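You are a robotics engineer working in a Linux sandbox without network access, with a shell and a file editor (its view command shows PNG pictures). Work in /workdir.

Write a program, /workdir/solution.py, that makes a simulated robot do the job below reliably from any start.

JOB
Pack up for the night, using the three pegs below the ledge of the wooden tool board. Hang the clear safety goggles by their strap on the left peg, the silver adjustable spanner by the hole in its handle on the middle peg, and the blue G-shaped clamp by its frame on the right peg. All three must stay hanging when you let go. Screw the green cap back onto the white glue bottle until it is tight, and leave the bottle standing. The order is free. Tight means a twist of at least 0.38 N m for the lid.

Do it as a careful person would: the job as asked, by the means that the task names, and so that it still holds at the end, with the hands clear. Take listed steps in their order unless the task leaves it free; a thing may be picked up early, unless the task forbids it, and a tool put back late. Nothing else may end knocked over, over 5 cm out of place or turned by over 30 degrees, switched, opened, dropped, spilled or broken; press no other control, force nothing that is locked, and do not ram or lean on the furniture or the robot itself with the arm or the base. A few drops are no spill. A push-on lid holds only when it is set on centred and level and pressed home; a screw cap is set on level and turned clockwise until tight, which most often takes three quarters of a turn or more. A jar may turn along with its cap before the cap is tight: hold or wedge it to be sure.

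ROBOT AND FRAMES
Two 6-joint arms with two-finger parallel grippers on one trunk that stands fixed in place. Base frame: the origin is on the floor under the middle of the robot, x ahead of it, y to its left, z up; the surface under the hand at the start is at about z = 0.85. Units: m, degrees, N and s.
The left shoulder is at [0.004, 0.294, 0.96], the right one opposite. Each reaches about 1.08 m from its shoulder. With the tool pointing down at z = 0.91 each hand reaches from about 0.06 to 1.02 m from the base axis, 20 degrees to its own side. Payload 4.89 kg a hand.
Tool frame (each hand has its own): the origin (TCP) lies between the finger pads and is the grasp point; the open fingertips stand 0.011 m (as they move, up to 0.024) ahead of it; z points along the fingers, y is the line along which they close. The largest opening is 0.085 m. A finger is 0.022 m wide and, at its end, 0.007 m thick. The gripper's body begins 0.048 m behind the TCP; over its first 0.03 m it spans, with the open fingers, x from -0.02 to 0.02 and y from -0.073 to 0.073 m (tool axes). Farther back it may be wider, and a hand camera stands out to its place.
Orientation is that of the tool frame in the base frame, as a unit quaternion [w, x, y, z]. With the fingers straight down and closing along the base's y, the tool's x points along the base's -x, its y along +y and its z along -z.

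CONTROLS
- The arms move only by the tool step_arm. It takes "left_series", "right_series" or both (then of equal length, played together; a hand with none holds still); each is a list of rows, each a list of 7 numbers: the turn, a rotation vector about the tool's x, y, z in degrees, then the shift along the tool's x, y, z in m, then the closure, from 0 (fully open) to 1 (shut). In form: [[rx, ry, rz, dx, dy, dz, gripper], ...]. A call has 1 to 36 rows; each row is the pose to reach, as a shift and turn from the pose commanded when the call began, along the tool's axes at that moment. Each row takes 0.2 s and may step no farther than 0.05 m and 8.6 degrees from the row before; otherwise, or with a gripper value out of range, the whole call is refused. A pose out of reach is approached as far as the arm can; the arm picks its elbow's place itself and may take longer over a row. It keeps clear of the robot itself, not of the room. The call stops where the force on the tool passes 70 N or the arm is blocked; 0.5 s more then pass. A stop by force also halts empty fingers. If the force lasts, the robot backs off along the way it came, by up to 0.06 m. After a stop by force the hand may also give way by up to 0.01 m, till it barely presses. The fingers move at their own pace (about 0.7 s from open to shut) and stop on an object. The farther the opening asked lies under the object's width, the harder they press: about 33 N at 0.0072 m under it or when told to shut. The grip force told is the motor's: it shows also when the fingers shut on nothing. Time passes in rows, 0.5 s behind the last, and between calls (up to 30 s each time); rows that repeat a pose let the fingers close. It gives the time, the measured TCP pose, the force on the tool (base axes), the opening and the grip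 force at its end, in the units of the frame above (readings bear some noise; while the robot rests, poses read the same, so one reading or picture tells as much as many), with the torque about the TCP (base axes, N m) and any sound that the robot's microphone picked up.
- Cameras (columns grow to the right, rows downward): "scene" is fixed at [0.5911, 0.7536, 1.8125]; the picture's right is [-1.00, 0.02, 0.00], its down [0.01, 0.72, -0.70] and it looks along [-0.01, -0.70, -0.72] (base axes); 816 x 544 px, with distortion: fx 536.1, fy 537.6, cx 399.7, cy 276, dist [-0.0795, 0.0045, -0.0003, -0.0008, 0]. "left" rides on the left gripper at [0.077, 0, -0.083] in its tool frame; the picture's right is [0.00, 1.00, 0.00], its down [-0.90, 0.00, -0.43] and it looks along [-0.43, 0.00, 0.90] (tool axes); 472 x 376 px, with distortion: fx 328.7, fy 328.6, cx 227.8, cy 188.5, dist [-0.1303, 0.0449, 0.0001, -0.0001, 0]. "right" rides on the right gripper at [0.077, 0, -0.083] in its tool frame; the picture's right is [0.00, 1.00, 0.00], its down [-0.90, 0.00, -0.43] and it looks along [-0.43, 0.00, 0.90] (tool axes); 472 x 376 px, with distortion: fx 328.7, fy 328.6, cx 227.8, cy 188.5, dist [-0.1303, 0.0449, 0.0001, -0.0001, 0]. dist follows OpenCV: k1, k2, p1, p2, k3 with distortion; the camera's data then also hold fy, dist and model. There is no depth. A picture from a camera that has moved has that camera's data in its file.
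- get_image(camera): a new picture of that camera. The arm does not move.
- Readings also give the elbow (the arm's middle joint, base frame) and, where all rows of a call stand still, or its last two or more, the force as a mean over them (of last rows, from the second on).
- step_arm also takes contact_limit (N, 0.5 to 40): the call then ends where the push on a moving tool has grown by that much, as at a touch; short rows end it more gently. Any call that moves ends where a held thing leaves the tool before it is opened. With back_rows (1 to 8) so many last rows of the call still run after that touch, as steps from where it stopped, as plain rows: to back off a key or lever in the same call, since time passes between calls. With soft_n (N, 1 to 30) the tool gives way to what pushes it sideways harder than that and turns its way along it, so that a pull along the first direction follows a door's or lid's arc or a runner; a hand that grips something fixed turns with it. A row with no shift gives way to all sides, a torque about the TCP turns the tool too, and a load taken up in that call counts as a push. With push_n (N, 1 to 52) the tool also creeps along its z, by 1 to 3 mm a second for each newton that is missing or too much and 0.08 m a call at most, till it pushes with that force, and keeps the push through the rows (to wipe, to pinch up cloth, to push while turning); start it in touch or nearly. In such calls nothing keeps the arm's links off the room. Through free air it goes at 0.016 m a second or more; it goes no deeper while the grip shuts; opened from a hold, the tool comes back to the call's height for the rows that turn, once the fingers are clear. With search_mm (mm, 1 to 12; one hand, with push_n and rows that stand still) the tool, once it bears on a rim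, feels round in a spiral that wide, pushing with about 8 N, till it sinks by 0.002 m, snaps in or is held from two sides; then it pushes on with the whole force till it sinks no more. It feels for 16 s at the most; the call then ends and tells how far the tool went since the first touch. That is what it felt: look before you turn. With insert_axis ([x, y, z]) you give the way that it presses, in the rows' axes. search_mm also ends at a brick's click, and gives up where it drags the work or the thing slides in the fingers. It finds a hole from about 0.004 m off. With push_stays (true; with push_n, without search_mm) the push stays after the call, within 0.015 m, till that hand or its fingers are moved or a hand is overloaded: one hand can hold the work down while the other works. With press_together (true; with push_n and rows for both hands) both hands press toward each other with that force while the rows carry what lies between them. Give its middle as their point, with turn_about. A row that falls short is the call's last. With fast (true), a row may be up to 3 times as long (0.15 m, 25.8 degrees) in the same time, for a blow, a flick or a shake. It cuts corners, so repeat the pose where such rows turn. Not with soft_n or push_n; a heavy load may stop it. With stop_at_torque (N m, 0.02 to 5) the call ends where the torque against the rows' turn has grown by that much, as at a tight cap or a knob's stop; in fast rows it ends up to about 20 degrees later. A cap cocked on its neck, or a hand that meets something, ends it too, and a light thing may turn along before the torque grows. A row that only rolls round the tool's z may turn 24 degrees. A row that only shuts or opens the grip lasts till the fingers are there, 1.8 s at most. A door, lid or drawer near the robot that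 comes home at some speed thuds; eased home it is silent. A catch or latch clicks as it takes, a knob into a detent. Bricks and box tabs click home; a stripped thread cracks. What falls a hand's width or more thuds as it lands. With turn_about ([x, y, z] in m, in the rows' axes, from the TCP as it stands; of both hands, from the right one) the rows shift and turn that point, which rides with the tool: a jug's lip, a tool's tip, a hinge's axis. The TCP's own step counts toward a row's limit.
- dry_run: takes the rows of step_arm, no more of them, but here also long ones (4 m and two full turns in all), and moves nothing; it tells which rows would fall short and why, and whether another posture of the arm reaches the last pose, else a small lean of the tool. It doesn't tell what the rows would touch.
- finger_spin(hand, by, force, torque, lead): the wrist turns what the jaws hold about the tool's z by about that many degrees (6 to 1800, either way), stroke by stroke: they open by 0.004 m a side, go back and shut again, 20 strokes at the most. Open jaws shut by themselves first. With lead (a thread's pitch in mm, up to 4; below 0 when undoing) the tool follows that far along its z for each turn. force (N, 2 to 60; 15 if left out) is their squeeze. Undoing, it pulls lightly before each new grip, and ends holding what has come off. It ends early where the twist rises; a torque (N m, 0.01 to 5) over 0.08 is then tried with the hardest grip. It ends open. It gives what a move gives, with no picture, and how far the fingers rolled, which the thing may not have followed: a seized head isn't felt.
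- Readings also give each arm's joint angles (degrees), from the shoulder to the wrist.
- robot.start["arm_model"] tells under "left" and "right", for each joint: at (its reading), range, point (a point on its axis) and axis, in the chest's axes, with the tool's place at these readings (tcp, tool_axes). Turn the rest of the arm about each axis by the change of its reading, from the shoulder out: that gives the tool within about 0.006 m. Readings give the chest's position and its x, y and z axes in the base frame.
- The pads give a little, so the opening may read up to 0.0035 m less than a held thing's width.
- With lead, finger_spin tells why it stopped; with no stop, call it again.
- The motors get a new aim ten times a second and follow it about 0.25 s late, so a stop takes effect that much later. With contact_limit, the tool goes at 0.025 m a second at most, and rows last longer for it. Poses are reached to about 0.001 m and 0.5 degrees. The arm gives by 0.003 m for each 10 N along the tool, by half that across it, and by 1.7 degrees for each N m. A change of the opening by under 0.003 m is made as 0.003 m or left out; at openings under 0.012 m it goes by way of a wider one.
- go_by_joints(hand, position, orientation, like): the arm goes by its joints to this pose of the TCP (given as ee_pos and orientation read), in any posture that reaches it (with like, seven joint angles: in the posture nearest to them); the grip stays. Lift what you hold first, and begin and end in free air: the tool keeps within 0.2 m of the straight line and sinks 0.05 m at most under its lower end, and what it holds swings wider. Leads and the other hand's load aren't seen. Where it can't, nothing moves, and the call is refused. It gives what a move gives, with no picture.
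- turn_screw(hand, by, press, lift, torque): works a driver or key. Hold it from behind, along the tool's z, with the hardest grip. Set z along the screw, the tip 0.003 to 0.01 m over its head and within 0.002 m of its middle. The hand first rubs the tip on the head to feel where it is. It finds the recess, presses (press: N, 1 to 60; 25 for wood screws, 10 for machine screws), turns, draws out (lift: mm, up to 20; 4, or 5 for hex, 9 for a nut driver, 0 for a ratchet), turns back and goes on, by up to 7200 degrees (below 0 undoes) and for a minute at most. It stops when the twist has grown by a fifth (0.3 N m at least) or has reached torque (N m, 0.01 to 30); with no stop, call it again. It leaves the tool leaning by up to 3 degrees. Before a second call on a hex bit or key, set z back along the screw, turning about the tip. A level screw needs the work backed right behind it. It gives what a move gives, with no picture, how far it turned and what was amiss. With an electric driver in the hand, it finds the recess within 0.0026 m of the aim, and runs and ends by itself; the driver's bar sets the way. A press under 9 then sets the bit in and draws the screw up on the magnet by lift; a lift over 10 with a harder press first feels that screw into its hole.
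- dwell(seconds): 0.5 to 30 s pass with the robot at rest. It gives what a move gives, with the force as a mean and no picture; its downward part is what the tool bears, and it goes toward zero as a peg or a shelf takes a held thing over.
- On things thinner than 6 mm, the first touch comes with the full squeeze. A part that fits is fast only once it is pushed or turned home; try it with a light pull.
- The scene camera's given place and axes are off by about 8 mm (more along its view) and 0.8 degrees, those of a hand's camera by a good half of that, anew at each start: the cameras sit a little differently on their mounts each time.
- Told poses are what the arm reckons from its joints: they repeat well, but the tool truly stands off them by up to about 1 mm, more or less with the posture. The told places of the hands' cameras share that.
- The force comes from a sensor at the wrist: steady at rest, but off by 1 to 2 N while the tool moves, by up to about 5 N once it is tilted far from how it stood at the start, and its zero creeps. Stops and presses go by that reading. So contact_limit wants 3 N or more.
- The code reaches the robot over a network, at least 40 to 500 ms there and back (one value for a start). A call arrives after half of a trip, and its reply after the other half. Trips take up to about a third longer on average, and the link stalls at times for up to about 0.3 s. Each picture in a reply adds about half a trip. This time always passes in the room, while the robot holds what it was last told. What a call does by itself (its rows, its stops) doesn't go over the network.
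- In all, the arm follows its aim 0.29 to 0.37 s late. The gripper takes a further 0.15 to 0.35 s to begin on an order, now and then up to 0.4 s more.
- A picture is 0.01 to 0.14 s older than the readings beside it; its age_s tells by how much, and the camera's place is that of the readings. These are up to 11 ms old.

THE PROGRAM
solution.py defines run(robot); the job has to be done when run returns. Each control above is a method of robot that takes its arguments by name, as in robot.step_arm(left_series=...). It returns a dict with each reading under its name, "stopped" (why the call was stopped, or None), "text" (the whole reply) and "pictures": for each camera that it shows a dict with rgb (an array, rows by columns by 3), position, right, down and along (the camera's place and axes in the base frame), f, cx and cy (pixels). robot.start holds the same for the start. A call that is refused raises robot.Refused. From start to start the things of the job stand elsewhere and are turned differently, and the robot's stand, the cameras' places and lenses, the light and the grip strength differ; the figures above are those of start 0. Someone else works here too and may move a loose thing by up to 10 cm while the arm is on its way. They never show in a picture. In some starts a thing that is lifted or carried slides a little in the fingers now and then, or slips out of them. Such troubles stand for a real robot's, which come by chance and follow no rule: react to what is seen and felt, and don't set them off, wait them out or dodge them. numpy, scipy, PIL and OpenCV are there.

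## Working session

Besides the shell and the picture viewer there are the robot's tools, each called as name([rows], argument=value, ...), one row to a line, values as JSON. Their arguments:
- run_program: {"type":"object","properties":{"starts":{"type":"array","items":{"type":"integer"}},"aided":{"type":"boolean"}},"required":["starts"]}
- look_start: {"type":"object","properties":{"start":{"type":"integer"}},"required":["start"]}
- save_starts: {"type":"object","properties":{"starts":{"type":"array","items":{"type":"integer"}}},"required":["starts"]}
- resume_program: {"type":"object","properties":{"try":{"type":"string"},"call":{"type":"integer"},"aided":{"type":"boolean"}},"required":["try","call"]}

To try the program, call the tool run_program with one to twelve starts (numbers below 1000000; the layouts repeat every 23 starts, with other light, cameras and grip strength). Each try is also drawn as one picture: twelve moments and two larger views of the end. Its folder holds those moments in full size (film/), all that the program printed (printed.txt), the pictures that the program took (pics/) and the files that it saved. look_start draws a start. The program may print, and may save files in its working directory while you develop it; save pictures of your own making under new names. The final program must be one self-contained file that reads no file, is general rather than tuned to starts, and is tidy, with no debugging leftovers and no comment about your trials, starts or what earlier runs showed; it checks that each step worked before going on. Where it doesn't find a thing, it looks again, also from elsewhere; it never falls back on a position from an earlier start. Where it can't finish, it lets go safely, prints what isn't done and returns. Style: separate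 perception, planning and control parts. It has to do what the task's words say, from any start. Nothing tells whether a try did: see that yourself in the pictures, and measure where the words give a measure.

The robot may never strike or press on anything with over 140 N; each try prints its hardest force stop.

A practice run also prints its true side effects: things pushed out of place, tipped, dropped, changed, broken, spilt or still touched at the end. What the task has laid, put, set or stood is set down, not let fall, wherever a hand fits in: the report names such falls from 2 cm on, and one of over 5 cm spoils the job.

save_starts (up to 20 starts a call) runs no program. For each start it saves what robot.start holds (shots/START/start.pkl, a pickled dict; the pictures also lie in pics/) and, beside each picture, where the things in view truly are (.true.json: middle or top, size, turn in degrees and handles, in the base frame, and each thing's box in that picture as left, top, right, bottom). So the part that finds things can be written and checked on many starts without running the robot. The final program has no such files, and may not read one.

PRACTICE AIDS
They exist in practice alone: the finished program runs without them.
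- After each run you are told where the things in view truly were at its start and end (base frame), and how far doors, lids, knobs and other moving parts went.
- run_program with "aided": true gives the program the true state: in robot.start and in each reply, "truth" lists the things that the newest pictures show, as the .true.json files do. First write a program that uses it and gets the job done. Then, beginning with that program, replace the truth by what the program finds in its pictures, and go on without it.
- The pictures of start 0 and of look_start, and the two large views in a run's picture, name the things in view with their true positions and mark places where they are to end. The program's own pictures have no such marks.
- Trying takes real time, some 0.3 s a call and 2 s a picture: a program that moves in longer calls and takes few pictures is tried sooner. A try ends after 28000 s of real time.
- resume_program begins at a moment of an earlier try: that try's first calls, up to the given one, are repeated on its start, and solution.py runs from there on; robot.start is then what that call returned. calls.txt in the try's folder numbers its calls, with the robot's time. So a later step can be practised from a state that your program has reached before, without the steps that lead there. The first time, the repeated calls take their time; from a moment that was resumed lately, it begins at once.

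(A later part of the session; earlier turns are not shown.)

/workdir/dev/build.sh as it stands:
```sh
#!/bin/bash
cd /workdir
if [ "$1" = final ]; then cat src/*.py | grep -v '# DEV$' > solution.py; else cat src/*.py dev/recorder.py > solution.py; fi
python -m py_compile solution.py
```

```bash
cd /workdir && cat src/35_shapes.py src/38_pegs.py src/40_measure.py src/50_kinematics.py
```

```text
# ======================================================================================
# Perception: what the things look like
#
# A thing that is to hang has its origin where the peg's axis will pass. Its x axis points
# up when it hangs, and its z axis up when it lies. Cap and bottle have theirs underneath.
# ======================================================================================

@dataclass
class Patch:
    """A flat piece of a thing, at height z, that stands out from a rim round it in a cue."""

    cue: object
    corners: np.ndarray
    z: float = 0.0
    rim: float = 0.009
    weight: float = 1.0


@dataclass
class Shape:
    name: str
    height: float               # of its origin over the bench when it rests there
    patches: list               # to find it by
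    outline: Outline            # to measure it by, in this cue:
    cue: object
    balls: np.ndarray           # the room it takes: rows of x, y, z, radius
    round: bool = False
    two_faced: bool = False     # it looks different when it lies on its other face
    flipped: bool = False

    def mirrored(self):
        flip = np.array([1, -1, 1, 1])
        outline = replace(self.outline, points=self.outline.points * flip[:3],
                          outward=self.outline.outward * flip[:3])
        return replace(self, outline=outline, balls=self.balls * flip, flipped=True,
                       patches=[replace(p, corners=p.corners * flip[:2]) for p in self.patches])


def beads(points, radius, spacing=0.7):
    """Balls along a polyline; the radius may differ from point to point."""
    rows = np.c_[np.asarray(points, float), np.broadcast_to(radius, len(points))]
    run = np.r_[0, np.cumsum(np.linalg.norm(np.diff(rows[:, :3], axis=0), axis=1))]
    at = np.linspace(0, run[-1], int(run[-1] / (spacing * rows[:, 3].mean())) + 2)
    return np.stack([np.interp(at, run, column) for column in rows.T], -1)


def placed(T, balls):
    return np.c_[apply(T, balls[:, :3]), balls[:, 3]]


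def level(points, z=0.0):
    return np.c_[points, np.broadcast_to(z, len(points))]


HOLE = Outline.disc(0.00575, centre=(0, 0, 0.004))
HANDLE = np.r_[[(-0.128, -0.012), (-0.093, -0.009)], arc((0, 0), (0.0125, 0.0114), -90, 90),
               [(-0.093, 0.009), (-0.128, 0.012)]]


def spanner_shape():
    head = [(-0.138, 0.015), (-0.155, 0.022), (-0.168, 0.029), (-0.183, 0.026), (-0.194, 0.014),
            (-0.169, 0.005), (-0.170, -0.007), (-0.198, 0.002), (-0.197, -0.005),
            (-0.183, -0.020), (-0.163, -0.027), (-0.136, -0.022), (-0.130, -0.012)]
    body = np.r_[HANDLE, head]
    outline = Outline.along(body, 0.003) + HOLE.inverted()
    balls = np.r_[beads([(0, 0, 0), (-0.13, 0, 0)], 0.012),
                  beads(level(arc((-0.165, 0), 0.019, 0, 360)), 0.012)]
    return Shape("spanner", 0.005, [Patch(coolness, body)], outline, contrast, balls,
                 two_faced=True)


def clamp_shape():
    def side(radius):
        return np.r_[[(radius - 0.0105, -0.031)], arc((-0.0105, 0.0005), radius, 0, 90),
                     arc((-0.0805, 0.0005), radius, 90, 180), [(-0.0805 - radius, -0.031)]]

    outline = Outline.along(side(0.038), 0.004) + Outline.along(side(0.016)[::-1], 0.004)
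    balls = np.r_[beads(level(side(0.027)), 0.013),
                  beads([(-0.045, -0.0325, 0), (-0.165, -0.0325, 0)], 0.008),
                  beads([(-0.165, -0.06, 0), (-0.165, 0.003, 0)], 0.006)]
    screw = np.array([(-0.128, -0.0285), (-0.161, -0.0285), (-0.161, 0), (-0.168, 0),
                      (-0.168, -0.058), (-0.161, -0.058), (-0.161, -0.0365), (-0.128, -0.0365)])
    patches = [Patch(blueness, np.r_[side(0.038), side(0.016)[::-1]]),
               Patch(coolness, screw, rim=0.006, weight=0.3)]
    return Shape("clamp", 0.01, patches, outline, blueness, balls, two_faced=True)


def strap_point(angle):
    """The middle of the goggles' strap and its way out of the loop, 0 degrees at the back."""
    c, s = np.cos(np.radians(angle)), np.sin(np.radians(angle))
    point = np.array([0.066 * c - 0.058, 0.081 * s, 0.024 * (1 - c)])
    return point, unit([0.081 * c, 0.066 * s, 0])


def goggles_shape():
    middle, outward = map(np.array, zip(*[strap_point(a) for a in range(-100, 101, 4)]))
    strap = np.r_[middle + 0.003 * outward, (middle - 0.003 * outward)[::-1]][:, :2]
    lens = np.r_[arc((-0.075, 0), (0.075, 0.074), 100, 260),
                 arc((-0.082, 0), (0.024, 0.066), 260, 100)]
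    balls = np.r_[beads(middle, 0.011),
                  *[beads(level(arc((-0.075, 0), (0.055, 0.064), 100, 260), z), 0.022)
                    for z in (0.01, 0.045)]]
    return Shape("goggles", 0.01, [Patch(blueness, strap, 0.008), Patch(coolness, lens, 0.055)],
                 Outline(middle, outward, ridge=True), strap_cue, balls)


def disc_corners(radius):
    return circle(radius)[:, :2]


SPANNER, CLAMP, GOGGLES = spanner_shape(), clamp_shape(), goggles_shape()
CAP_RADIUS, CAP_HEIGHT, NECK_HEIGHT, CLOSED_HEIGHT = 0.015, 0.016, 0.168, 0.172
CAP = Shape("cap", 0.0, [Patch(greenness, disc_corners(CAP_RADIUS), 0.014)],
            Outline.disc(0.0143, centre=(0, 0, CAP_HEIGHT)), greenness,
            np.array([[0, 0, 0.008, 0.017]]), round=True)
BOTTLE = Shape("bottle", 0.0,
               [Patch(darkness, disc_corners(0.0105), NECK_HEIGHT, 0.004),
                Patch(greenness, disc_corners(0.03), 0.05, 0.02),
                Patch(greenness, disc_corners(0.03), 0.09, 0.02)],
               Outline.disc(0.01075, centre=(0, 0, NECK_HEIGHT)), darkness,
               np.r_[beads([(0, 0, 0.01), (0, 0, 0.112)], 0.031, 0.4),
                     beads([(0, 0, 0.13), (0, 0, 0.158)], (0.022, 0.016), 0.4)], round=True)


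# ======================================================================================
# Perception: finding things
# ======================================================================================

CELL = 0.003


@dataclass
class Sighting:
    shape: Shape
    T: np.ndarray
    score: float = 0.0

    @property
    def balls(self):
        return placed(self.T, self.shape.balls)

    @property
    def middle(self):
        return self.balls[:, :3].mean(0)

    def is_like(self, other):
        distance, angle = gap_between(self.T, other.T)
        return self.shape.flipped == other.shape.flipped and distance < 0.05 and angle < 40


def top_view(views, cue, grid, z):
    """A cue on a level plane: its mean over the views that show each cell."""
    points = np.dstack([grid, np.full(grid.shape[:2], z)])
    total, count = np.zeros((2, *grid.shape[:2]), np.float32)
    for view in views:
        seen = view.shows(points)
        total += seen * view.sample(view.image(cue), points)
        count += seen
    mean = total / np.maximum(count, 1)
    return np.where(count > 0, mean, np.median(mean[count > 0]) if count.any() else 0)


def patch_scores(image, patch, angle):
    """For each cell: how well the image correlates with the patch, put there at that angle."""
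    corners = patch.corners @ rot(Z, angle)[:2, :2].T / CELL
    rim = round(patch.rim / CELL)
    half = int(np.abs(corners).max()) + rim + 2
    fine = np.zeros((4 * (2 * half + 1),) * 2, np.uint8)
    cv2.fillPoly(fine, [np.int32(np.round((corners + half + 0.5) * 4 - 0.5))], 255)
    inside = cv2.resize(fine, (2 * half + 1,) * 2, interpolation=cv2.INTER_AREA) / np.float32(255)
    support = cv2.dilate(inside, cv2.getStructuringElement(cv2.MORPH_ELLIPSE, (2 * rim + 1,) * 2))
    support /= support.sum()
    template = inside - (inside * support).sum()
    template /= np.sqrt((template ** 2 * support).sum())
    mean, square, match = (cv2.filter2D(i, -1, k) for i, k in
                           ((image, support), (image ** 2, support), (image, template * support)))
    return match / np.sqrt(np.maximum(square - mean ** 2, 0) + 0.05 ** 2)


def search(views, shape, bench_z, low, high, count=5):
    """The likeliest poses of a thing on the bench, between the corners low and high."""
    grid = np.dstack(np.meshgrid(*(np.arange(a - 0.15, b + 0.15, CELL) for a, b in zip(low, high))))
    allowed = ((grid >= low) & (grid <= high)).all(-1)
    z = bench_z + shape.height
    images = [top_view(views, p.cue, grid, z + p.z).astype(np.float32) for p in shape.patches]
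    found = []
    for face in [shape, shape.mirrored()] if shape.two_faced else [shape]:
        for angle in [0] if shape.round else range(0, 360, 5):
            scores = allowed * np.average([patch_scores(image, patch, angle)
                                           for image, patch in zip(images, face.patches)],
                                          0, [patch.weight for patch in face.patches])
            for _ in range(2):
                spot = grid[np.unravel_index(scores.argmax(), scores.shape)]
                found.append(Sighting(face, pose(rot(Z, angle), [*spot, z]), scores.max()))
                scores[np.abs(grid - spot).max(-1) < 0.05] = 0
    distinct = []
    for sighting in sorted(found, key=lambda sighting: -sighting.score):
        if not any(sighting.is_like(other) for other in distinct):
            distinct.append(sighting)
        if len(distinct) == count:
            break
    return distinct


PEG_RADIUS, PEG_LENGTH, PEG_RISE = 0.0045, 0.075, 5.0
PEG_TIP = Outline.disc(PEG_RADIUS, 24)


def grey_dots(view, radius, count=10):
    """Pixels of spots of about that radius (pixels) that are greyer and lighter than the wood."""
    def stands_out(image):
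        return (cv2.GaussianBlur(image, (0, 0), 0.5 * radius)
                - cv2.GaussianBlur(image, (0, 0), 2.0 * radius))

    cool = coolness(view)
    strength = np.minimum(stands_out(cool), stands_out(log_colours(view)[..., 2]))
    size = 2 * int(3 * radius) + 1
    plain = ndimage.percentile_filter(cool[::2, ::2], 75, size // 2 + 1).repeat(2, 0).repeat(2, 1)
    peaks = (strength == ndimage.maximum_filter(strength, size)) & (strength > 0.04)
    peaks &= cool - plain[:cool.shape[0], :cool.shape[1]] > 0.08
    rows, columns = np.nonzero(peaks[:FINGER_ROW])
    order = np.argsort(-strength[rows, columns])[:count]
    return np.c_[columns, rows][order].astype(float)


def peg_frame(tip, inward):
    """A peg's pose: origin at its tip, x up, z out of the board along the peg."""
    rise = np.radians(PEG_RISE)
    return frame(Z * np.sin(rise) - inward * np.cos(rise), Z, tip)


def find_pegs(views):
    """The left, middle and right peg: three grey dots, evenly spaced in a level row."""
    dots = [grey_dots(view, 3.5) for view in views]
    tips = []
    for i, j in itertools.combinations(range(len(views)), 2):
        for a, b in itertools.product(dots[i], dots[j]):
            point, miss = triangulate([views[i], views[j]], [a, b])
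            if miss > 3 or not 0.2 < views[i].depth(point) < 0.7:
                continue
            near = [(view, d[np.linalg.norm(d - view.project(point), axis=1).argmin()])
                    for view, d in zip(views, dots) if len(d)]
            near = [(view, d) for view, d in near if np.linalg.norm(d - view.project(point)) < 5]
            if len(near) >= 2:
                tips.append((len(near), triangulate(*zip(*near))[0]))
    distinct = []
    for votes, point in sorted(tips, key=lambda tip: -tip[0]):
        if all(np.linalg.norm(point - other) > 0.03 for _, other in distinct):
            distinct.append((votes, point))
    rows = []
    for trio in itertools.combinations(sorted(distinct, key=lambda tip: -tip[1][1]), 3):
        left, middle, right = (point for _, point in trio)
        if (np.linalg.norm(left + right - 2 * middle) < 0.03 and abs(left[2] - right[2]) < 0.015
                and left[1] - right[1] > 0.2):
            rows.append((sum(votes for votes, _ in trio), left, middle, right))
    if not rows:
        raise Setback("the three pegs are not to be seen")
    _, *row = max(rows, key=lambda row: row[0])
    inward = unit(np.cross(row[0] - row[2], Z))
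    return [fit_outline(views, coolness, PEG_TIP, peg_frame(tip, inward), [0.003] * 3 + [0] * 3,
                        reaches=(2, 2))[0] for tip in row]


# ======================================================================================
# Perception: measuring things that have been found
# ======================================================================================

def measure_on_bench(views, sighting):
    """The sighting made exact; its score is now the share of its outline that was seen."""
    shape = sighting.shape
    pivot = pose(p=sighting.middle)
    T, share = fit_outline(views, shape.cue, shape.outline, sighting.T,
                           [0.006, 0.006, 0, 0, 0, 0 if shape.round else 6], (12, 6, 3, 3), pivot)
    return Sighting(shape, T, share)


def locate(views, shape, bench_z, low, high):
    """The best sighting of a thing between two corners, scored by its look and by its outline."""
    sightings = []
    for rough in search(views, shape, bench_z, low, high):
        exact = measure_on_bench(views, rough)
        sightings.append(replace(exact, score=rough.score + exact.score / 2))
    return max(sightings, key=lambda sighting: sighting.score)


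def measure_in_hand(view, shape, grasp):
    """The tool's pose in the frame of the thing it holds, and the share of the outline seen.

    Between the pads a thing can slide along them, and swing about the line that they close along.
    """
    if shape.name == "spanner":
        # Its polished edges mirror whatever is round them; the hole is what can be trusted.
        outline, slack, reaches = HOLE, [0.004, 0.001, 0, 0, 3, 0], (6, 3, 2)
    else:
        outline, slack, reaches = shape.outline, [0.004, 0.001, 0.002, 0.5, 3, 1], (20, 10, 5, 3, 3)
    pads = view.tool @ pose(p=[0, 0, 0.018])
    slips = itertools.product(np.arange(-0.028, 0.0121, 0.004), (0, -12, 12, -24, 24))
    best = (grasp, 0)
    for slide, swing in sorted(slips, key=lambda slip: abs(slip[0]) + 0.001 * abs(slip[1])):
        slip = pads @ pose(rot(Y, swing), slide * X) @ inverse(pads)
        guess = slip @ view.tool @ inverse(grasp)
        T, share = fit_outline([view], shape.cue, outline, guess, slack, reaches, pads)
        if share > best[1] and gap_between(T, guess)[1] < 12:
            best = inverse(T) @ view.tool, share
        if best[1] > 0.85:
            break
    return best


def ring_shift(before, after, grasp):
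    """How far the held spanner's ring has moved towards the fingers between two views."""
    ring = level(np.concatenate([arc((0, 0), r, -100, 100) for r in np.arange(0.009, 0.015, 0.0005)]))

    def seen(view, shift):
        return view.sample(view.image(lightness), apply(view.tool @ inverse(grasp), ring - shift * X))

    return max(np.arange(0, 0.015, 0.0003),
               key=lambda shift: np.corrcoef(seen(before, 0), seen(after, shift))[0, 1])


def measure_peg(views, peg):
    """A peg's pose from close by."""
    pixels = []
    for view in views:
        expected = view.project(peg[:3, 3])
        radius = PEG_RADIUS * view.K[0, 0] / view.depth(peg[:3, 3])
        dots = [d for d in grey_dots(view, radius) if np.linalg.norm(d - expected) < 2 * radius]
        pixels.append(dots[0] if dots else expected)
    start = pose(peg[:3, :3], triangulate(views, pixels)[0])
    T, share = fit_outline(views, coolness, PEG_TIP, start, [0.003] * 3 + [0] * 3, (6, 3, 2))
    if share < 0.5:
        raise Setback("the peg's tip is not to be seen")
    return T


def measure_hanging(view, shape, T):
    """Where a thing hangs, or swings, that was let go at T; and the share of its outline seen."""
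    fits = [fit_outline([view], shape.cue, shape.outline, T @ pose(rot(Z, swing)),
                        [0.002, 0.003, 0.006, 6, 6, 6], (16, 8, 4, 3, 3))
            for swing in (0, 8, -8, 16, -16)]
    return max(fits, key=lambda fit: fit[1])


# ======================================================================================
# Planning: the arms and the room they take
# ======================================================================================

OPEN = 0.085
PARK = np.array([-15, -10, 85, 75, 90, 0.0])        # joint angles, out of the other arm's way
WRIST_BEHIND_TCP = 0.242


def fingertips(gap):
    """How far ahead of the TCP the fingertips stand at an opening."""
    return 0.011 + 0.057 * (np.sqrt(1 - ((gap / 2 - 0.005) / 0.057) ** 2) - 0.755)


def hand_balls(gap):
    """The room that the gripper and its camera take, in the tool's frame."""
    y, tip = gap / 2, fingertips(gap)
    finger = np.r_[*[beads([(x, y + 0.005, tip - 0.006), (x, y + 0.007, tip - 0.035)], 0.008)
                     for x in (-0.005, 0.005)],
                   beads([(0, y + 0.016, tip - 0.05), (0, 0.054, -0.075)], 0.019)]
    return np.r_[finger, finger * [1, -1, 1, 1],
                 beads([(0, -0.018, -0.068), (0, 0.018, -0.068)], 0.022),
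                 beads([(0, 0, -0.115), (0, 0, -0.2)], 0.04, 0.5),
                 beads([(-0.044, 0, -0.094), (-0.044, 0, -0.108)], 0.021),
                 beads([(0.05, 0, -0.118), (0.08, 0, -0.099)], (0.012, 0.02))]


def apart(some, others):
    """The least distance between two sets of balls."""
    if not len(some) or not len(others):
        return np.inf
    return (cdist(some[:, :3], others[:, :3]) - some[:, 3:] - others[:, 3]).min()


class Kinematics:
    """Forward and inverse kinematics of one arm, from the robot's own arm model."""

    MOVING = [0, 1, 3, 4, 5, 6]
    SEEDS = [(0, 10, 110, 120, 90, 0), (0, 30, 90, 200, 90, 0), (30, 30, 90, 110, 30, 0)]

    def __init__(self, start, hand):
        model = start["arm_model"][hand]
        chest = pose(np.array(start["chest axes"]).T, start["chest position"])
        self.zero = np.array(model["at"])[self.MOVING]
        self.limits = np.array(model["range"], float)[self.MOVING] + [2.5, -2.5]
        self.limits[2, 0], self.limits[4] = 14, (15, 165)       # away from the singular postures
        self.points = apply(chest, np.array(model["point"])[self.MOVING])
        self.axes = [unit(chest[:3, :3] @ model["axis"][i]) for i in self.MOVING]
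        axes = np.array(model["tool_axes"])
        self.tool = chest @ frame(axes[2], axes[0], model["tcp"])

    def chain(self, q):
        """The tool's pose, and a point on each joint's axis with that axis."""
        R, t, points, axes = np.eye(3), np.zeros(3), [], []
        for point, axis, angle in zip(self.points, self.axes, np.radians(q - self.zero)):
            points.append(R @ point + t)
            axes.append(R @ axis)
            turn = cv2.Rodrigues(axis * angle)[0]
            t, R = t + R @ (point - turn @ point), R @ turn
        return pose(R, t) @ self.tool, np.array(points), np.array(axes)

    def forward(self, q):
        return self.chain(q)[0]

    def solve(self, T, seed):
        """The joint angles nearest to the seed that reach T, limits aside, or None."""
        q = np.array(seed, float)
        for _ in range(30):
            F, points, axes = self.chain(q)
            error = np.r_[T[:3, 3] - F[:3, 3], 0.3 * rotvec(T[:3, :3] @ F[:3, :3].T)]
            if np.linalg.norm(error) < 1e-4:
                return q
            J = np.r_[np.cross(axes, F[:3, 3] - points).T, 0.3 * axes.T]
            step = J.T @ np.linalg.solve(J @ J.T + 1e-5 * np.eye(6), error)
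            q += np.degrees(step) * min(1.0, 0.3 / np.abs(step).max())
        return None

    def allows(self, q):
        return q is not None and ((q > self.limits[:, 0]) & (q < self.limits[:, 1])).all()

    def reach(self, T):
        """Joint angles within the limits that reach T, or None."""
        for seed in np.array(self.SEEDS, float):
            F, _, axes = self.chain(seed)
            seed[5] = np.degrees(rotvec(T[:3, :3] @ F[:3, :3].T) @ axes[5])
            q = self.solve(T, seed)
            if q is not None:
                middle = self.limits.mean(1)
                q = (q - middle + 180) % 360 - 180 + middle
                if self.allows(q):
                    return q
        return None

    def follow(self, poses, step=0.025):
        """Joint angles along straight lines through the poses, or None if they lead out of reach."""
        path = [self.reach(poses[0])]
        for A, B in zip(poses, poses[1:]):
            for T in straight(A, B, step, 10):
                if not self.allows(path[-1]):
                    return None
                path.append(self.solve(T, path[-1]))
        return path if self.allows(path[-1]) else None

    def balls(self, q, carried):
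        """The room taken by the upper arm, by the forearm and wrist, and by what the tool carries."""
        T, (base, shoulder, elbow, forearm, wrist, flange), _ = self.chain(q)
        centre = apply(T, [0, 0, -WRIST_BEHIND_TCP])
        upper = beads([base - 0.1 * Z, base, shoulder, elbow + shoulder - base, elbow], 0.066)
        lower = beads([elbow, forearm, wrist, wrist + 0.2 * (wrist - centre), centre,
                       centre + 0.2 * (centre - flange), flange + 0.2 * (centre - flange)], 0.047)
        return upper, lower, placed(T, carried)
```

```bash
cd /workdir && dev/build.sh && grep -c FAULTS solution.py
```

```text
0
```

run_program(starts=[305,318,321,333,347,373,401,427,458,487,513,546], aided=true)

```text
start 305: the program ran to its end; ended at 439 s after 201 calls; force stops 0; side effects: none; picture: runs/027_start305/film.png
truly, at the start (base frame, m): g clamp middle [0.321, -0.343, 0.863], turned 48.0 degrees; right peg top [1.01, -0.25, 1.229], turned -90.0 degrees; adjustable spanner middle [0.393, -0.079, 0.858], turned 167.0 degrees; middle peg top [1.01, 0.0, 1.229], turned -90.0 degrees; safety goggles middle [0.322, 0.129, 0.887], turned 178.0 degrees; left peg top [1.01, 0.25, 1.229], turned -90.0 degrees; glue bottle middle [0.48, -0.21, 0.934], turned -90.0 degrees
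truly, at the end (base frame, m): g clamp middle [1.005, -0.256, 1.154], turned -103.0 degrees; right peg top [1.01, -0.25, 1.229], turned -90.0 degrees; adjustable spanner middle [0.999, 0.002, 1.132], turned 148.0 degrees; middle peg top [1.01, 0.0, 1.229], turned -90.0 degrees; safety goggles middle [0.997, 0.248, 1.151], turned -72.0 degrees; left peg top [1.01, 0.25, 1.229], turned -90.0 degrees; glue bottle middle [0.482, -0.21, 0.934], turned -89.0 degrees; lid middle [0.482, -0.21, 1.014], turned -28.0 degrees; oak rail middle [0.57, -0.45, 0.865], turned -97.0 degrees; drill feed lever middle [0.724, 0.672, 1.376], turned to -0.0 degrees (shut 0.0, open 100.0); dowelled rail middle [0.62, 0.38, 0.87], turned -90.0 degrees; drill guard middle [0.652, 0.752, 1.189], turned to 0.0 degrees (shut 0.0, open 100.0); drill quill middle [0.7, 0.75, 1.284], slid to -0.0 (shut 0.0, open 0.06); drill chuck middle [0.7, 0.75, 1.192], turned to 0.0 degrees (shut 0.0, open 360.0); glue brush middle [0.67, -0.43, 0.857], turned -90.0 degrees; walnut offcut middle [0.38, 0.57, 0.862], turned -90.0 degrees
truly, parts that move: right dowel slides from 0 (shut) to 14 (open) mm: 0 at the start, 0 to 0 on the way, 0 at the end; left dowel slides from 0 (shut) to 14 (open) mm: 0 at the start, 0 to 0 on the way, 0 at the end; drill feed lever turns from 0 (shut) to 100 (open) degrees: -0 at the start, -0 to -0 on the way, -0 at the end; drill guard turns from 0 (shut) to 100 (open) degrees: 0 at the start, 0 to 0 on the way, 0 at the end; drill chuck turns from 0 (shut) to 360 (open) degrees: 0 at the start, 0 to 0 on the way, 0 at the end; drill quill slides from 0 (shut) to 60 (open) mm: -0 at the start, -0 to -0 on the way, -0 at the end
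Done.

start 318: the program ran to its end; ended at 482 s after 241 calls; force stops 0; side effects: none; picture: runs/027_start318/film.png
truly, at the start (base frame, m): g clamp middle [0.36, -0.321, 0.863], turned 27.0 degrees; right peg top [1.01, -0.2, 1.229], turned -90.0 degrees; adjustable spanner middle [0.376, 0.05, 0.858], turned -72.0 degrees; middle peg top [1.01, 0.05, 1.229], turned -90.0 degrees; safety goggles middle [0.35, 0.324, 0.887], turned -121.0 degrees; left peg top [1.01, 0.3, 1.229], turned -90.0 degrees; glue bottle middle [0.473, -0.11, 0.934], turned 158.0 degrees
truly, at the end (base frame, m): g clamp middle [1.006, -0.206, 1.154], turned -99.0 degrees; right peg top [1.01, -0.2, 1.229], turned -90.0 degrees; adjustable spanner middle [0.999, 0.052, 1.132], turned 132.0 degrees; middle peg top [1.01, 0.05, 1.229], turned -90.0 degrees; safety goggles middle [0.99, 0.299, 1.152], turned -91.0 degrees; left peg top [1.01, 0.3, 1.229], turned -90.0 degrees; glue bottle middle [0.474, -0.11, 0.934], turned 157.0 degrees; lid middle [0.474, -0.11, 1.014], turned -27.0 degrees; oak rail middle [0.57, -0.4, 0.865], turned -97.0 degrees; dowelled rail middle [0.62, 0.43, 0.87], turned -90.0 degrees; glue brush middle [0.67, -0.38, 0.857], turned -90.0 degrees; drill feed lever middle [0.724, 0.722, 1.376], turned to -0.0 degrees (shut 0.0, open 100.0); wood shaving middle [0.54, -0.6, 0.852], turned -128.0 degrees; drill guard middle [0.652, 0.802, 1.189], turned to 0.0 degrees (shut 0.0, open 100.0)
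truly, parts that move: right dowel slides from 0 (shut) to 14 (open) mm: 0 at the start, 0 to 0 on the way, 0 at the end; left dowel slides from 0 (shut) to 14 (open) mm: 0 at the start, 0 to 0 on the way, 0 at the end; drill feed lever turns from 0 (shut) to 100 (open) degrees: -0 at the start, -0 to -0 on the way, -0 at the end; drill guard turns from 0 (shut) to 100 (open) degrees: 0 at the start, 0 to 0 on the way, 0 at the end; drill chuck turns from 0 (shut) to 360 (open) degrees: 0 at the start, 0 to 0 on the way, 0 at the end; drill quill slides from 0 (shut) to 60 (open) mm: -0 at the start, -0 to -0 on the way, -0 at the end; middle bench drawer slides from 0 (shut) to 360 (open) mm: 0 at the start, 0 to 0 on the way, 0 at the end
c143 t284 v46 SETBACK the clamp slipped out of the fingers
Done.

start 321: the program ran to its end; ended at 459 s after 206 calls; force stops 0; side effects: none; picture: runs/027_start321/film.png
truly, at the start (base frame, m): g clamp middle [0.327, -0.345, 0.863], turned 7.0 degrees; right peg top [0.96, -0.3, 1.229], turned -90.0 degrees; adjustable spanner middle [0.378, -0.095, 0.858], turned -89.0 degrees; middle peg top [0.96, -0.05, 1.229], turned -90.0 degrees; safety goggles middle [0.31, 0.266, 0.887], turned 57.0 degrees; left peg top [0.96, 0.2, 1.229], turned -90.0 degrees; glue bottle middle [0.258, -0.137, 0.934], turned -68.0 degrees
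truly, at the end (base frame, m): g clamp middle [0.953, -0.307, 1.154], turned -106.0 degrees; right peg top [0.96, -0.3, 1.229], turned -90.0 degrees; adjustable spanner middle [0.948, -0.048, 1.132], turned 122.0 degrees; middle peg top [0.96, -0.05, 1.229], turned -90.0 degrees; safety goggles middle [0.954, 0.2, 1.15], turned -94.0 degrees; left peg top [0.96, 0.2, 1.229], turned -90.0 degrees; glue bottle middle [0.258, -0.137, 0.934], turned -68.0 degrees; drill stop button middle [0.585, 0.684, 1.325], slid to -0.0 (shut 0.0, open 0.004); drill feed lever middle [0.674, 0.622, 1.376], turned to -0.0 degrees (shut 0.0, open 100.0); drill guard middle [0.602, 0.702, 1.189], turned to 0.0 degrees (shut 0.0, open 100.0); drill start button middle [0.585, 0.716, 1.325], slid to -0.0 (shut 0.0, open 0.004); left dowel middle [0.57, 0.4, 0.898], slid to 0.0 (shut 0.0, open 0.014); right dowel middle [0.57, 0.26, 0.898], slid to 0.0 (shut 0.0, open 0.014); dowelled rail middle [0.57, 0.33, 0.87], turned -90.0 degrees; oak rail middle [0.52, -0.5, 0.865], turned -97.0 degrees; lid middle [0.258, -0.137, 1.014], turned 159.0 degrees
truly, parts that move: right dowel slides from 0 (shut) to 14 (open) mm: 0 at the start, 0 to 0 on the way, 0 at the end; drill feed lever turns from 0 (shut) to 100 (open) degrees: -0 at the start, -0 to -0 on the way, -0 at the end; left dowel slides from 0 (shut) to 14 (open) mm: 0 at the start, 0 to 0 on the way, 0 at the end; drill stop button slides from 0 (shut) to 4 (open) mm: -0 at the start, -0 to -0 on the way, -0 at the end; drill guard turns from 0 (shut) to 100 (open) degrees: 0 at the start, 0 to 0 on the way, 0 at the end; drill start button slides from 0 (shut) to 4 (open) mm: -0 at the start, -0 to -0 on the way, -0 at the end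; left bench drawer slides from 0 (shut) to 360 (open) mm: 0 at the start, 0 to 0 on the way, 0 at the end; middle bench drawer slides from 0 (shut) to 360 (open) mm: 0 at the start, 0 to 0 on the way, 0 at the end
Done.

start 333: the program ran to its end; ended at 462 s after 218 calls; force stops 0; side effects: none; picture: runs/027_start333/film.png
truly, at the start (base frame, m): g clamp middle [0.4, -0.35, 0.863], turned -90.0 degrees; right peg top [1.01, -0.25, 1.229], turned -90.0 degrees; adjustable spanner middle [0.439, -0.007, 0.858], turned -92.0 degrees; middle peg top [1.01, 0.0, 1.229], turned -90.0 degrees; safety goggles middle [0.314, 0.314, 0.887], turned 90.0 degrees; left peg top [1.01, 0.25, 1.229], turned -90.0 degrees; glue bottle middle [0.407, -0.2, 0.934], turned -80.0 degrees; lid middle [0.33, -0.2, 0.858], turned -90.0 degrees
truly, at the end (base frame, m): g clamp middle [1.003, -0.256, 1.154], turned -100.0 degrees; right peg top [1.01, -0.25, 1.229], turned -90.0 degrees; adjustable spanner middle [1.0, 0.0, 1.132], turned -157.0 degrees; middle peg top [1.01, 0.0, 1.229], turned -90.0 degrees; safety goggles middle [1.003, 0.25, 1.151], turned -94.0 degrees; left peg top [1.01, 0.25, 1.229], turned -90.0 degrees; glue bottle middle [0.449, -0.2, 0.934], turned -81.0 degrees; lid middle [0.449, -0.2, 1.014], turned -130.0 degrees; oak rail middle [0.57, -0.45, 0.865], turned -97.0 degrees; drill feed lever middle [0.724, 0.672, 1.376], turned to -0.0 degrees (shut 0.0, open 100.0); dowelled rail middle [0.62, 0.38, 0.87], turned -90.0 degrees; glue brush middle [0.67, -0.43, 0.857], turned -90.0 degrees; walnut offcut middle [0.38, 0.57, 0.862], turned -90.0 degrees; ash offcut middle [0.315, 0.54, 0.862], turned -60.0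 degrees; walnut block middle [0.48, 0.63, 0.867], turned -96.0 degrees; walnut board middle [0.6, -0.19, 0.861], turned -82.0 degrees
truly, parts that move: right dowel slides from 0 (shut) to 14 (open) mm: 0 at the start, 0 to 0 on the way, 0 at the end; left dowel slides from 0 (shut) to 14 (open) mm: 0 at the start, 0 to 0 on the way, 0 at the end; drill feed lever turns from 0 (shut) to 100 (open) degrees: -0 at the start, -0 to -0 on the way, -0 at the end; drill guard turns from 0 (shut) to 100 (open) degrees: 0 at the start, 0 to 0 on the way, 0 at the end; drill chuck turns from 0 (shut) to 360 (open) degrees: 0 at the start, 0 to 0 on the way, 0 at the end; drill quill slides from 0 (shut) to 60 (open) mm: -0 at the start, -0 to -0 on the way, -0 at the end; left bench drawer slides from 0 (shut) to 360 (open) mm: 0 at the start, 0 to 0 on the way, 0 at the end; middle bench drawer slides from 0 (shut) to 360 (open) mm: 0 at the start, 0 to 0 on the way, 0 at the end
Done.

start 347: the program ran to its end; ended at 551 s after 292 calls; force stops 0; side effects: none; picture: runs/027_start347/film.png
truly, at the start (base frame, m): g clamp middle [0.383, -0.392, 0.863], turned 100.0 degrees; adjustable spanner middle [0.454, -0.076, 0.858], turned 83.0 degrees; safety goggles middle [0.371, 0.279, 0.887], turned 102.0 degrees; glue bottle middle [0.342, -0.097, 0.934], turned 62.0 degrees
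truly, at the end (base frame, m): g clamp middle [1.004, -0.256, 1.154], turned -101.0 degrees; adjustable spanner middle [0.996, 0.001, 1.132], turned 172.0 degrees; safety goggles middle [1.001, 0.25, 1.151], turned -103.0 degrees; left peg top [1.01, 0.25, 1.229], turned -90.0 degrees; glue bottle middle [0.323, -0.086, 0.934], turned 61.0 degrees; left dowel middle [0.62, 0.45, 0.898], slid to 0.0 (shut 0.0, open 0.014); right dowel middle [0.62, 0.31, 0.898], slid to 0.0 (shut 0.0, open 0.014); oak rail middle [0.57, -0.45, 0.865], turned -97.0 degrees; dowelled rail middle [0.62, 0.38, 0.87], turned -90.0 degrees; lid middle [0.323, -0.086, 1.014], turned 176.0 degrees; glue brush middle [0.67, -0.43, 0.857], turned -90.0 degrees; ash offcut middle [0.315, 0.54, 0.862], turned -60.0 degrees; walnut board middle [0.6, -0.19, 0.861], turned -82.0 degrees
truly, parts that move: right dowel slides from 0 (shut) to 14 (open) mm: 0 at the start, 0 to 0 on the way, 0 at the end; left dowel slides from 0 (shut) to 14 (open) mm: 0 at the start, 0 to 0 on the way, 0 at the end; middle bench drawer slides from 0 (shut) to 360 (open) mm: 0 at the start, 0 to 0 on the way, 0 at the end
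c137 t277 v45 SETBACK the spanner's hole did not go onto the peg
c156 t303 v51 SETBACK the spanner's hole did not go onto the peg
c173 t325 v57 SETBACK the spanner's hole did not go onto the peg
Done.

start 373: the program ran to its end; ended at 491 s after 200 calls; force stops 0; side effects: none; picture: runs/027_start373/film.png
truly, at the start (base frame, m): g clamp middle [0.39, -0.39, 0.863], turned 123.0 degrees; right peg top [1.01, -0.25, 1.229], turned -90.0 degrees; adjustable spanner middle [0.43, -0.07, 0.858], turned -90.0 degrees; middle peg top [1.01, 0.0, 1.229], turned -90.0 degrees; safety goggles middle [0.344, 0.163, 0.887], turned 83.0 degrees; left peg top [1.01, 0.25, 1.229], turned -90.0 degrees; glue bottle middle [0.48, -0.21, 0.934], turned -90.0 degrees; lid middle [0.33, -0.2, 0.858], turned -90.0 degrees
truly, at the end (base frame, m): g clamp middle [1.01, -0.256, 1.154], turned -98.0 degrees; right peg top [1.01, -0.25, 1.229], turned -90.0 degrees; adjustable spanner middle [0.996, 0.001, 1.132], turned -171.0 degrees; middle peg top [1.01, 0.0, 1.229], turned -90.0 degrees; safety goggles middle [1.003, 0.249, 1.151], turned -97.0 degrees; left peg top [1.01, 0.25, 1.229], turned -90.0 degrees; glue bottle middle [0.479, -0.211, 0.934], turned -91.0 degrees; lid middle [0.479, -0.211, 1.014], turned -28.0 degrees; oak rail middle [0.57, -0.45, 0.865], turned -97.0 degrees; drill feed lever middle [0.724, 0.672, 1.376], turned to -0.0 degrees (shut 0.0, open 100.0); dowelled rail middle [0.62, 0.38, 0.87], turned -90.0 degrees; drill chuck middle [0.7, 0.75, 1.192], turned to 0.0 degrees (shut 0.0, open 360.0); drill quill middle [0.7, 0.75, 1.284], slid to -0.0 (shut 0.0, open 0.06); glue brush middle [0.67, -0.43, 0.857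], turned -90.0 degrees; walnut offcut middle [0.38, 0.57, 0.862], turned -90.0 degrees; ash offcut middle [0.315, 0.54, 0.862], turned -60.0 degrees
truly, parts that move: right dowel slides from 0 (shut) to 14 (open) mm: 0 at the start, 0 to 0 on the way, 0 at the end; left dowel slides from 0 (shut) to 14 (open) mm: 0 at the start, 0 to 0 on the way, 0 at the end; drill stop button slides from 0 (shut) to 4 (open) mm: -0 at the start, -0 to -0 on the way, -0 at the end; drill feed lever turns from 0 (shut) to 100 (open) degrees: -0 at the start, -0 to -0 on the way, -0 at the end; drill guard turns from 0 (shut) to 100 (open) degrees: 0 at the start, 0 to 0 on the way, 0 at the end; drill start button slides from 0 (shut) to 4 (open) mm: -0 at the start, -0 to -0 on the way, -0 at the end; drill quill slides from 0 (shut) to 60 (open) mm: -0 at the start, -0 to -0 on the way, -0 at the end; drill chuck turns from 0 (shut) to 360 (open) degrees: 0 at the start, 0 to 0 on the way, 0 at the end
Done.

start 401: the program ran to its end; ended at 449 s after 201 calls; force stops 0; side effects: none; picture: runs/027_start401/film.png
truly, at the start (base frame, m): g clamp middle [0.32, -0.38, 0.863], turned 43.0 degrees; right peg top [0.96, -0.25, 1.229], turned -90.0 degrees; adjustable spanner middle [0.329, -0.042, 0.858], turned 89.0 degrees; middle peg top [0.96, 0.0, 1.229], turned -90.0 degrees; safety goggles middle [0.288, 0.277, 0.887], turned -63.0 degrees; left peg top [0.96, 0.25, 1.229], turned -90.0 degrees; glue bottle middle [0.43, -0.21, 0.934], turned -90.0 degrees
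truly, at the end (base frame, m): g clamp middle [0.954, -0.256, 1.154], turned -103.0 degrees; right peg top [0.96, -0.25, 1.229], turned -90.0 degrees; adjustable spanner middle [0.949, 0.0, 1.132], turned -171.0 degrees; middle peg top [0.96, 0.0, 1.229], turned -90.0 degrees; safety goggles middle [0.947, 0.247, 1.151], turned -74.0 degrees; left peg top [0.96, 0.25, 1.229], turned -90.0 degrees; glue bottle middle [0.428, -0.211, 0.934], turned -86.0 degrees; lid middle [0.428, -0.211, 1.014], turned -22.0 degrees; left dowel middle [0.57, 0.45, 0.898], slid to 0.0 (shut 0.0, open 0.014); right dowel middle [0.57, 0.31, 0.898], slid to 0.0 (shut 0.0, open 0.014); drill feed lever middle [0.674, 0.672, 1.376], turned to -0.0 degrees (shut 0.0, open 100.0); drill stop button middle [0.585, 0.734, 1.325], slid to -0.0 (shut 0.0, open 0.004); oak rail middle [0.52, -0.45, 0.865], turned -97.0 degrees; drill guard middle [0.602, 0.752, 1.189], turned to 0.0 degrees (shut 0.0, open 100.0); dowelled rail middle [0.57, 0.38, 0.87], turned -90.0 degrees; drill start button middle [0.585, 0.766, 1.325], slid to -0.0 (shut 0.0, open 0.004)
truly, parts that move: right dowel slides from 0 (shut) to 14 (open) mm: 0 at the start, 0 to 0 on the way, 0 at the end; left dowel slides from 0 (shut) to 14 (open) mm: 0 at the start, 0 to 0 on the way, 0 at the end; drill feed lever turns from 0 (shut) to 100 (open) degrees: -0 at the start, -0 to -0 on the way, -0 at the end; drill stop button slides from 0 (shut) to 4 (open) mm: -0 at the start, -0 to -0 on the way, -0 at the end; drill guard turns from 0 (shut) to 100 (open) degrees: 0 at the start, 0 to 0 on the way, 0 at the end; drill chuck turns from 0 (shut) to 360 (open) degrees: 0 at the start, 0 to 0 on the way, 0 at the end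; drill start button slides from 0 (shut) to 4 (open) mm: -0 at the start, -0 to -0 on the way, -0 at the end; drill quill slides from 0 (shut) to 60 (open) mm: -0 at the start, -0 to -0 on the way, -0 at the end
Done.

start 427: the program ran to its end; ended at 402 s after 206 calls; force stops 0; side effects: none; picture: runs/027_start427/film.png
truly, at the start (base frame, m): g clamp middle [0.421, -0.412, 0.863], turned 122.0 degrees; right peg top [1.01, -0.3, 1.229], turned -90.0 degrees; adjustable spanner middle [0.447, -0.078, 0.858], turned -90.0 degrees; middle peg top [1.01, -0.05, 1.229], turned -90.0 degrees; safety goggles middle [0.4, 0.249, 0.887], turned -20.0 degrees; left peg top [1.01, 0.2, 1.229], turned -90.0 degrees; glue bottle middle [0.337, -0.08, 0.934], turned 56.0 degrees; lid middle [0.33, -0.25, 0.858], turned -90.0 degrees
truly, at the end (base frame, m): g clamp middle [1.01, -0.306, 1.154], turned -95.0 degrees; right peg top [1.01, -0.3, 1.229], turned -90.0 degrees; adjustable spanner middle [0.998, -0.05, 1.132], turned -163.0 degrees; middle peg top [1.01, -0.05, 1.229], turned -90.0 degrees; safety goggles middle [0.99, 0.199, 1.152], turned -91.0 degrees; left peg top [1.01, 0.2, 1.229], turned -90.0 degrees; glue bottle middle [0.335, -0.078, 0.934], turned 53.0 degrees; drill feed lever middle [0.724, 0.622, 1.376], turned to -0.0 degrees (shut 0.0, open 100.0); left dowel middle [0.62, 0.4, 0.898], slid to 0.0 (shut 0.0, open 0.014); right dowel middle [0.62, 0.26, 0.898], slid to 0.0 (shut 0.0, open 0.014); oak rail middle [0.57, -0.5, 0.865], turned -97.0 degrees; dowelled rail middle [0.62, 0.33, 0.87], turned -90.0 degrees; walnut offcut middle [0.38, 0.52, 0.862], turned -90.0 degrees; walnut board middle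 [0.6, -0.24, 0.861], turned -82.0 degrees; ash offcut middle [0.315, 0.49, 0.862], turned -60.0 degrees; glue brush middle [0.67, -0.48, 0.857], turned -90.0 degrees
truly, parts that move: right dowel slides from 0 (shut) to 14 (open) mm: 0 at the start, 0 to 0 on the way, 0 at the end; left dowel slides from 0 (shut) to 14 (open) mm: 0 at the start, 0 to 0 on the way, 0 at the end; drill feed lever turns from 0 (shut) to 100 (open) degrees: -0 at the start, -0 to -0 on the way, -0 at the end; middle bench drawer slides from 0 (shut) to 360 (open) mm: 0 at the start, 0 to 0 on the way, 0 at the end
Done.

start 458: the program ran to its end; ended at 453 s after 222 calls; force stops 0; side effects: none; picture: runs/027_start458/film.png
truly, at the start (base frame, m): g clamp middle [0.337, -0.354, 0.863], turned 155.0 degrees; right peg top [1.01, -0.25, 1.229], turned -90.0 degrees; adjustable spanner middle [0.447, -0.008, 0.858], turned -66.0 degrees; middle peg top [1.01, 0.0, 1.229], turned -90.0 degrees; safety goggles middle [0.411, 0.253, 0.887], turned -14.0 degrees; left peg top [1.01, 0.25, 1.229], turned -90.0 degrees; glue bottle middle [0.396, -0.192, 0.934], turned -179.0 degrees
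truly, at the end (base frame, m): g clamp middle [1.005, -0.256, 1.154], turned -100.0 degrees; right peg top [1.01, -0.25, 1.229], turned -90.0 degrees; adjustable spanner middle [1.0, 0.001, 1.132], turned 161.0 degrees; middle peg top [1.01, 0.0, 1.229], turned -90.0 degrees; safety goggles middle [1.002, 0.249, 1.151], turned -96.0 degrees; left peg top [1.01, 0.25, 1.229], turned -90.0 degrees; glue bottle middle [0.442, -0.193, 0.934], turned -180.0 degrees; lid middle [0.442, -0.193, 1.014], turned -114.0 degrees; left dowel middle [0.62, 0.45, 0.898], slid to 0.0 (shut 0.0, open 0.014); right dowel middle [0.62, 0.31, 0.898], slid to 0.0 (shut 0.0, open 0.014); drill stop button middle [0.635, 0.734, 1.325], slid to -0.0 (shut 0.0, open 0.004); oak rail middle [0.57, -0.45, 0.865], turned -97.0 degrees; drill feed lever middle [0.724, 0.672, 1.376], turned to -0.0 degrees (shut 0.0, open 100.0); dowelled rail middle [0.62, 0.38, 0.87], turned -90.0 degrees; drill guard middle [0.652, 0.752, 1.189], turned to 0.0 degrees (shut 0.0, open 100.0); glue brush middle [0.67, -0.43, 0.857], turned -90.0 degrees
truly, parts that move: right dowel slides from 0 (shut) to 14 (open) mm: 0 at the start, 0 to 0 on the way, 0 at the end; left dowel slides from 0 (shut) to 14 (open) mm: 0 at the start, 0 to 0 on the way, 0 at the end; drill stop button slides from 0 (shut) to 4 (open) mm: -0 at the start, -0 to -0 on the way, -0 at the end; drill feed lever turns from 0 (shut) to 100 (open) degrees: -0 at the start, -0 to -0 on the way, -0 at the end; drill guard turns from 0 (shut) to 100 (open) degrees: 0 at the start, 0 to 0 on the way, 0 at the end; middle bench drawer slides from 0 (shut) to 360 (open) mm: 0 at the start, 0 to 0 on the way, 0 at the end
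Done.

start 487: the program ran to its end; ended at 504 s after 244 calls; force stops 0; side effects: none; picture: runs/027_start487/film.png
truly, at the start (base frame, m): g clamp middle [0.388, -0.41, 0.863], turned 119.0 degrees; right peg top [1.01, -0.25, 1.229], turned -90.0 degrees; adjustable spanner middle [0.431, -0.034, 0.858], turned -80.0 degrees; middle peg top [1.01, 0.0, 1.229], turned -90.0 degrees; safety goggles middle [0.357, 0.239, 0.887], turned -100.0 degrees; left peg top [1.01, 0.25, 1.229], turned -90.0 degrees; glue bottle middle [0.339, -0.055, 0.934], turned -93.0 degrees
truly, at the end (base frame, m): g clamp middle [1.008, -0.256, 1.154], turned -98.0 degrees; right peg top [1.01, -0.25, 1.229], turned -90.0 degrees; adjustable spanner middle [0.998, 0.0, 1.132], turned -166.0 degrees; middle peg top [1.01, 0.0, 1.229], turned -90.0 degrees; safety goggles middle [1.0, 0.25, 1.151], turned -102.0 degrees; left peg top [1.01, 0.25, 1.229], turned -90.0 degrees; glue bottle middle [0.31, -0.054, 0.934], turned -92.0 degrees; left dowel middle [0.62, 0.45, 0.898], slid to 0.0 (shut 0.0, open 0.014); right dowel middle [0.62, 0.31, 0.898], slid to 0.0 (shut 0.0, open 0.014); drill stop button middle [0.635, 0.734, 1.325], slid to -0.0 (shut 0.0, open 0.004); oak rail middle [0.57, -0.45, 0.865], turned -97.0 degrees; drill feed lever middle [0.724, 0.672, 1.376], turned to -0.0 degrees (shut 0.0, open 100.0); dowelled rail middle [0.62, 0.38, 0.87], turned -90.0 degrees; drill guard middle [0.652, 0.752, 1.189], turned to 0.0 degrees (shut 0.0, open 100.0); drill start button middle [0.635, 0.766, 1.325], slid to -0.0 (shut 0.0, open 0.004); glue brush middle [0.67, -0.43, 0.857], turned -90.0 degrees
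truly, parts that move: right dowel slides from 0 (shut) to 14 (open) mm: 0 at the start, 0 to 0 on the way, 0 at the end; left dowel slides from 0 (shut) to 14 (open) mm: 0 at the start, 0 to 0 on the way, 0 at the end; drill stop button slides from 0 (shut) to 4 (open) mm: -0 at the start, -0 to -0 on the way, -0 at the end; drill feed lever turns from 0 (shut) to 100 (open) degrees: -0 at the start, -0 to -0 on the way, -0 at the end; drill guard turns from 0 (shut) to 100 (open) degrees: 0 at the start, 0 to 0 on the way, 0 at the end; drill start button slides from 0 (shut) to 4 (open) mm: -0 at the start, -0 to -0 on the way, -0 at the end; middle bench drawer slides from 0 (shut) to 360 (open) mm: 0 at the start, 0 to 0 on the way, 0 at the end; right bench drawer slides from 0 (shut) to 360 (open) mm: 0 at the start, 0 to 0 on the way, 0 at the end
c145 t303 v43 SETBACK the clamp slipped out of the fingers
Done.

start 513: the program ran to its end; ended at 471 s after 218 calls; force stops 0; side effects: none; picture: runs/027_start513/film.png
truly, at the start (base frame, m): g clamp middle [0.316, -0.347, 0.863], turned 122.0 degrees; right peg top [0.96, -0.25, 1.229], turned -90.0 degrees; adjustable spanner middle [0.341, -0.01, 0.858], turned 34.0 degrees; middle peg top [0.96, 0.0, 1.229], turned -90.0 degrees; safety goggles middle [0.291, 0.269, 0.887], turned 165.0 degrees; left peg top [0.96, 0.25, 1.229], turned -90.0 degrees; glue bottle middle [0.376, -0.17, 0.934], turned -52.0 degrees; lid middle [0.28, -0.2, 0.858], turned -90.0 degrees
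truly, at the end (base frame, m): g clamp middle [0.955, -0.256, 1.154], turned -98.0 degrees; right peg top [0.96, -0.25, 1.229], turned -90.0 degrees; adjustable spanner middle [0.948, 0.002, 1.132], turned 135.0 degrees; middle peg top [0.96, 0.0, 1.229], turned -90.0 degrees; safety goggles middle [0.953, 0.25, 1.151], turned -93.0 degrees; left peg top [0.96, 0.25, 1.229], turned -90.0 degrees; glue bottle middle [0.397, -0.171, 0.934], turned -52.0 degrees; lid middle [0.397, -0.171, 1.014], turned -127.0 degrees; drill feed lever middle [0.674, 0.672, 1.376], turned to -0.0 degrees (shut 0.0, open 100.0); oak rail middle [0.52, -0.45, 0.865], turned -97.0 degrees; dowelled rail middle [0.57, 0.38, 0.87], turned -90.0 degrees; drill guard middle [0.602, 0.752, 1.189], turned to 0.0 degrees (shut 0.0, open 100.0); drill quill middle [0.65, 0.75, 1.284], slid to -0.0 (shut 0.0, open 0.06); drill chuck middle [0.65, 0.75, 1.192], turned to 0.0 degrees (shut 0.0, open 360.0); glue brush middle [0.62, -0.43, 0.857], turned -90.0 degrees; glue pot middle [0.7, -0.39, 0.873], turned -90.0 degrees
truly, parts that move: right dowel slides from 0 (shut) to 14 (open) mm: 0 at the start, 0 to 0 on the way, 0 at the end; left dowel slides from 0 (shut) to 14 (open) mm: 0 at the start, 0 to 0 on the way, 0 at the end; drill feed lever turns from 0 (shut) to 100 (open) degrees: -0 at the start, -0 to -0 on the way, -0 at the end; drill guard turns from 0 (shut) to 100 (open) degrees: 0 at the start, 0 to 0 on the way, 0 at the end; drill chuck turns from 0 (shut) to 360 (open) degrees: 0 at the start, 0 to 0 on the way, 0 at the end; drill quill slides from 0 (shut) to 60 (open) mm: -0 at the start, -0 to -0 on the way, -0 at the end; middle bench drawer slides from 0 (shut) to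 360 (open) mm: 0 at the start, 0 to 0 on the way, 0 at the end
Done.

start 546: the program ran to its end; ended at 422 s after 202 calls; force stops 0; side effects: none; picture: runs/027_start546/film.png
truly, at the start (base frame, m): g clamp middle [0.468, -0.26, 0.863], turned 87.0 degrees; right peg top [1.06, -0.2, 1.229], turned -90.0 degrees; adjustable spanner middle [0.455, 0.0, 0.858], turned -90.0 degrees; middle peg top [1.06, 0.05, 1.229], turned -90.0 degrees; safety goggles middle [0.412, 0.319, 0.887], turned 53.0 degrees; left peg top [1.06, 0.3, 1.229], turned -90.0 degrees; glue bottle middle [0.531, -0.052, 0.934], turned -175.0 degrees
truly, at the end (base frame, m): g clamp middle [1.059, -0.205, 1.154], turned -103.0 degrees; right peg top [1.06, -0.2, 1.229], turned -90.0 degrees; adjustable spanner middle [1.049, 0.051, 1.132], turned -173.0 degrees; middle peg top [1.06, 0.05, 1.229], turned -90.0 degrees; safety goggles middle [1.051, 0.301, 1.151], turned -103.0 degrees; left peg top [1.06, 0.3, 1.229], turned -90.0 degrees; glue bottle middle [0.53, -0.052, 0.934], turned -176.0 degrees; oak rail middle [0.62, -0.4, 0.865], turned -97.0 degrees; dowelled rail middle [0.67, 0.43, 0.87], turned -90.0 degrees; ash offcut middle [0.365, 0.59, 0.862], turned -60.0 degrees; walnut offcut middle [0.43, 0.62, 0.862], turned -90.0 degrees; drill stop button middle [0.684, 0.784, 1.325], slid to -0.0 (shut 0.0, open 0.004); glue brush middle [0.72, -0.38, 0.857], turned -90.0 degrees; wood shaving middle [0.59, -0.6, 0.852], turned -128.0 degrees
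truly, parts that move: right dowel slides from 0 (shut) to 14 (open) mm: 0 at the start, 0 to 0 on the way, 0 at the end; left dowel slides from 0 (shut) to 14 (open) mm: 0 at the start, 0 to 0 on the way, 0 at the end; drill stop button slides from 0 (shut) to 4 (open) mm: -0 at the start, -0 to -0 on the way, -0 at the end; drill feed lever turns from 0 (shut) to 100 (open) degrees: -0 at the start, -0 to -0 on the way, -0 at the end; drill quill slides from 0 (shut) to 60 (open) mm: -0 at the start, -0 to -0 on the way, -0 at the end; drill chuck turns from 0 (shut) to 360 (open) degrees: 0 at the start, 0 to 0 on the way, 0 at the end; drill guard turns from 0 (shut) to 100 (open) degrees: 0 at the start, 0 to 0 on the way, 0 at the end
Done.
```

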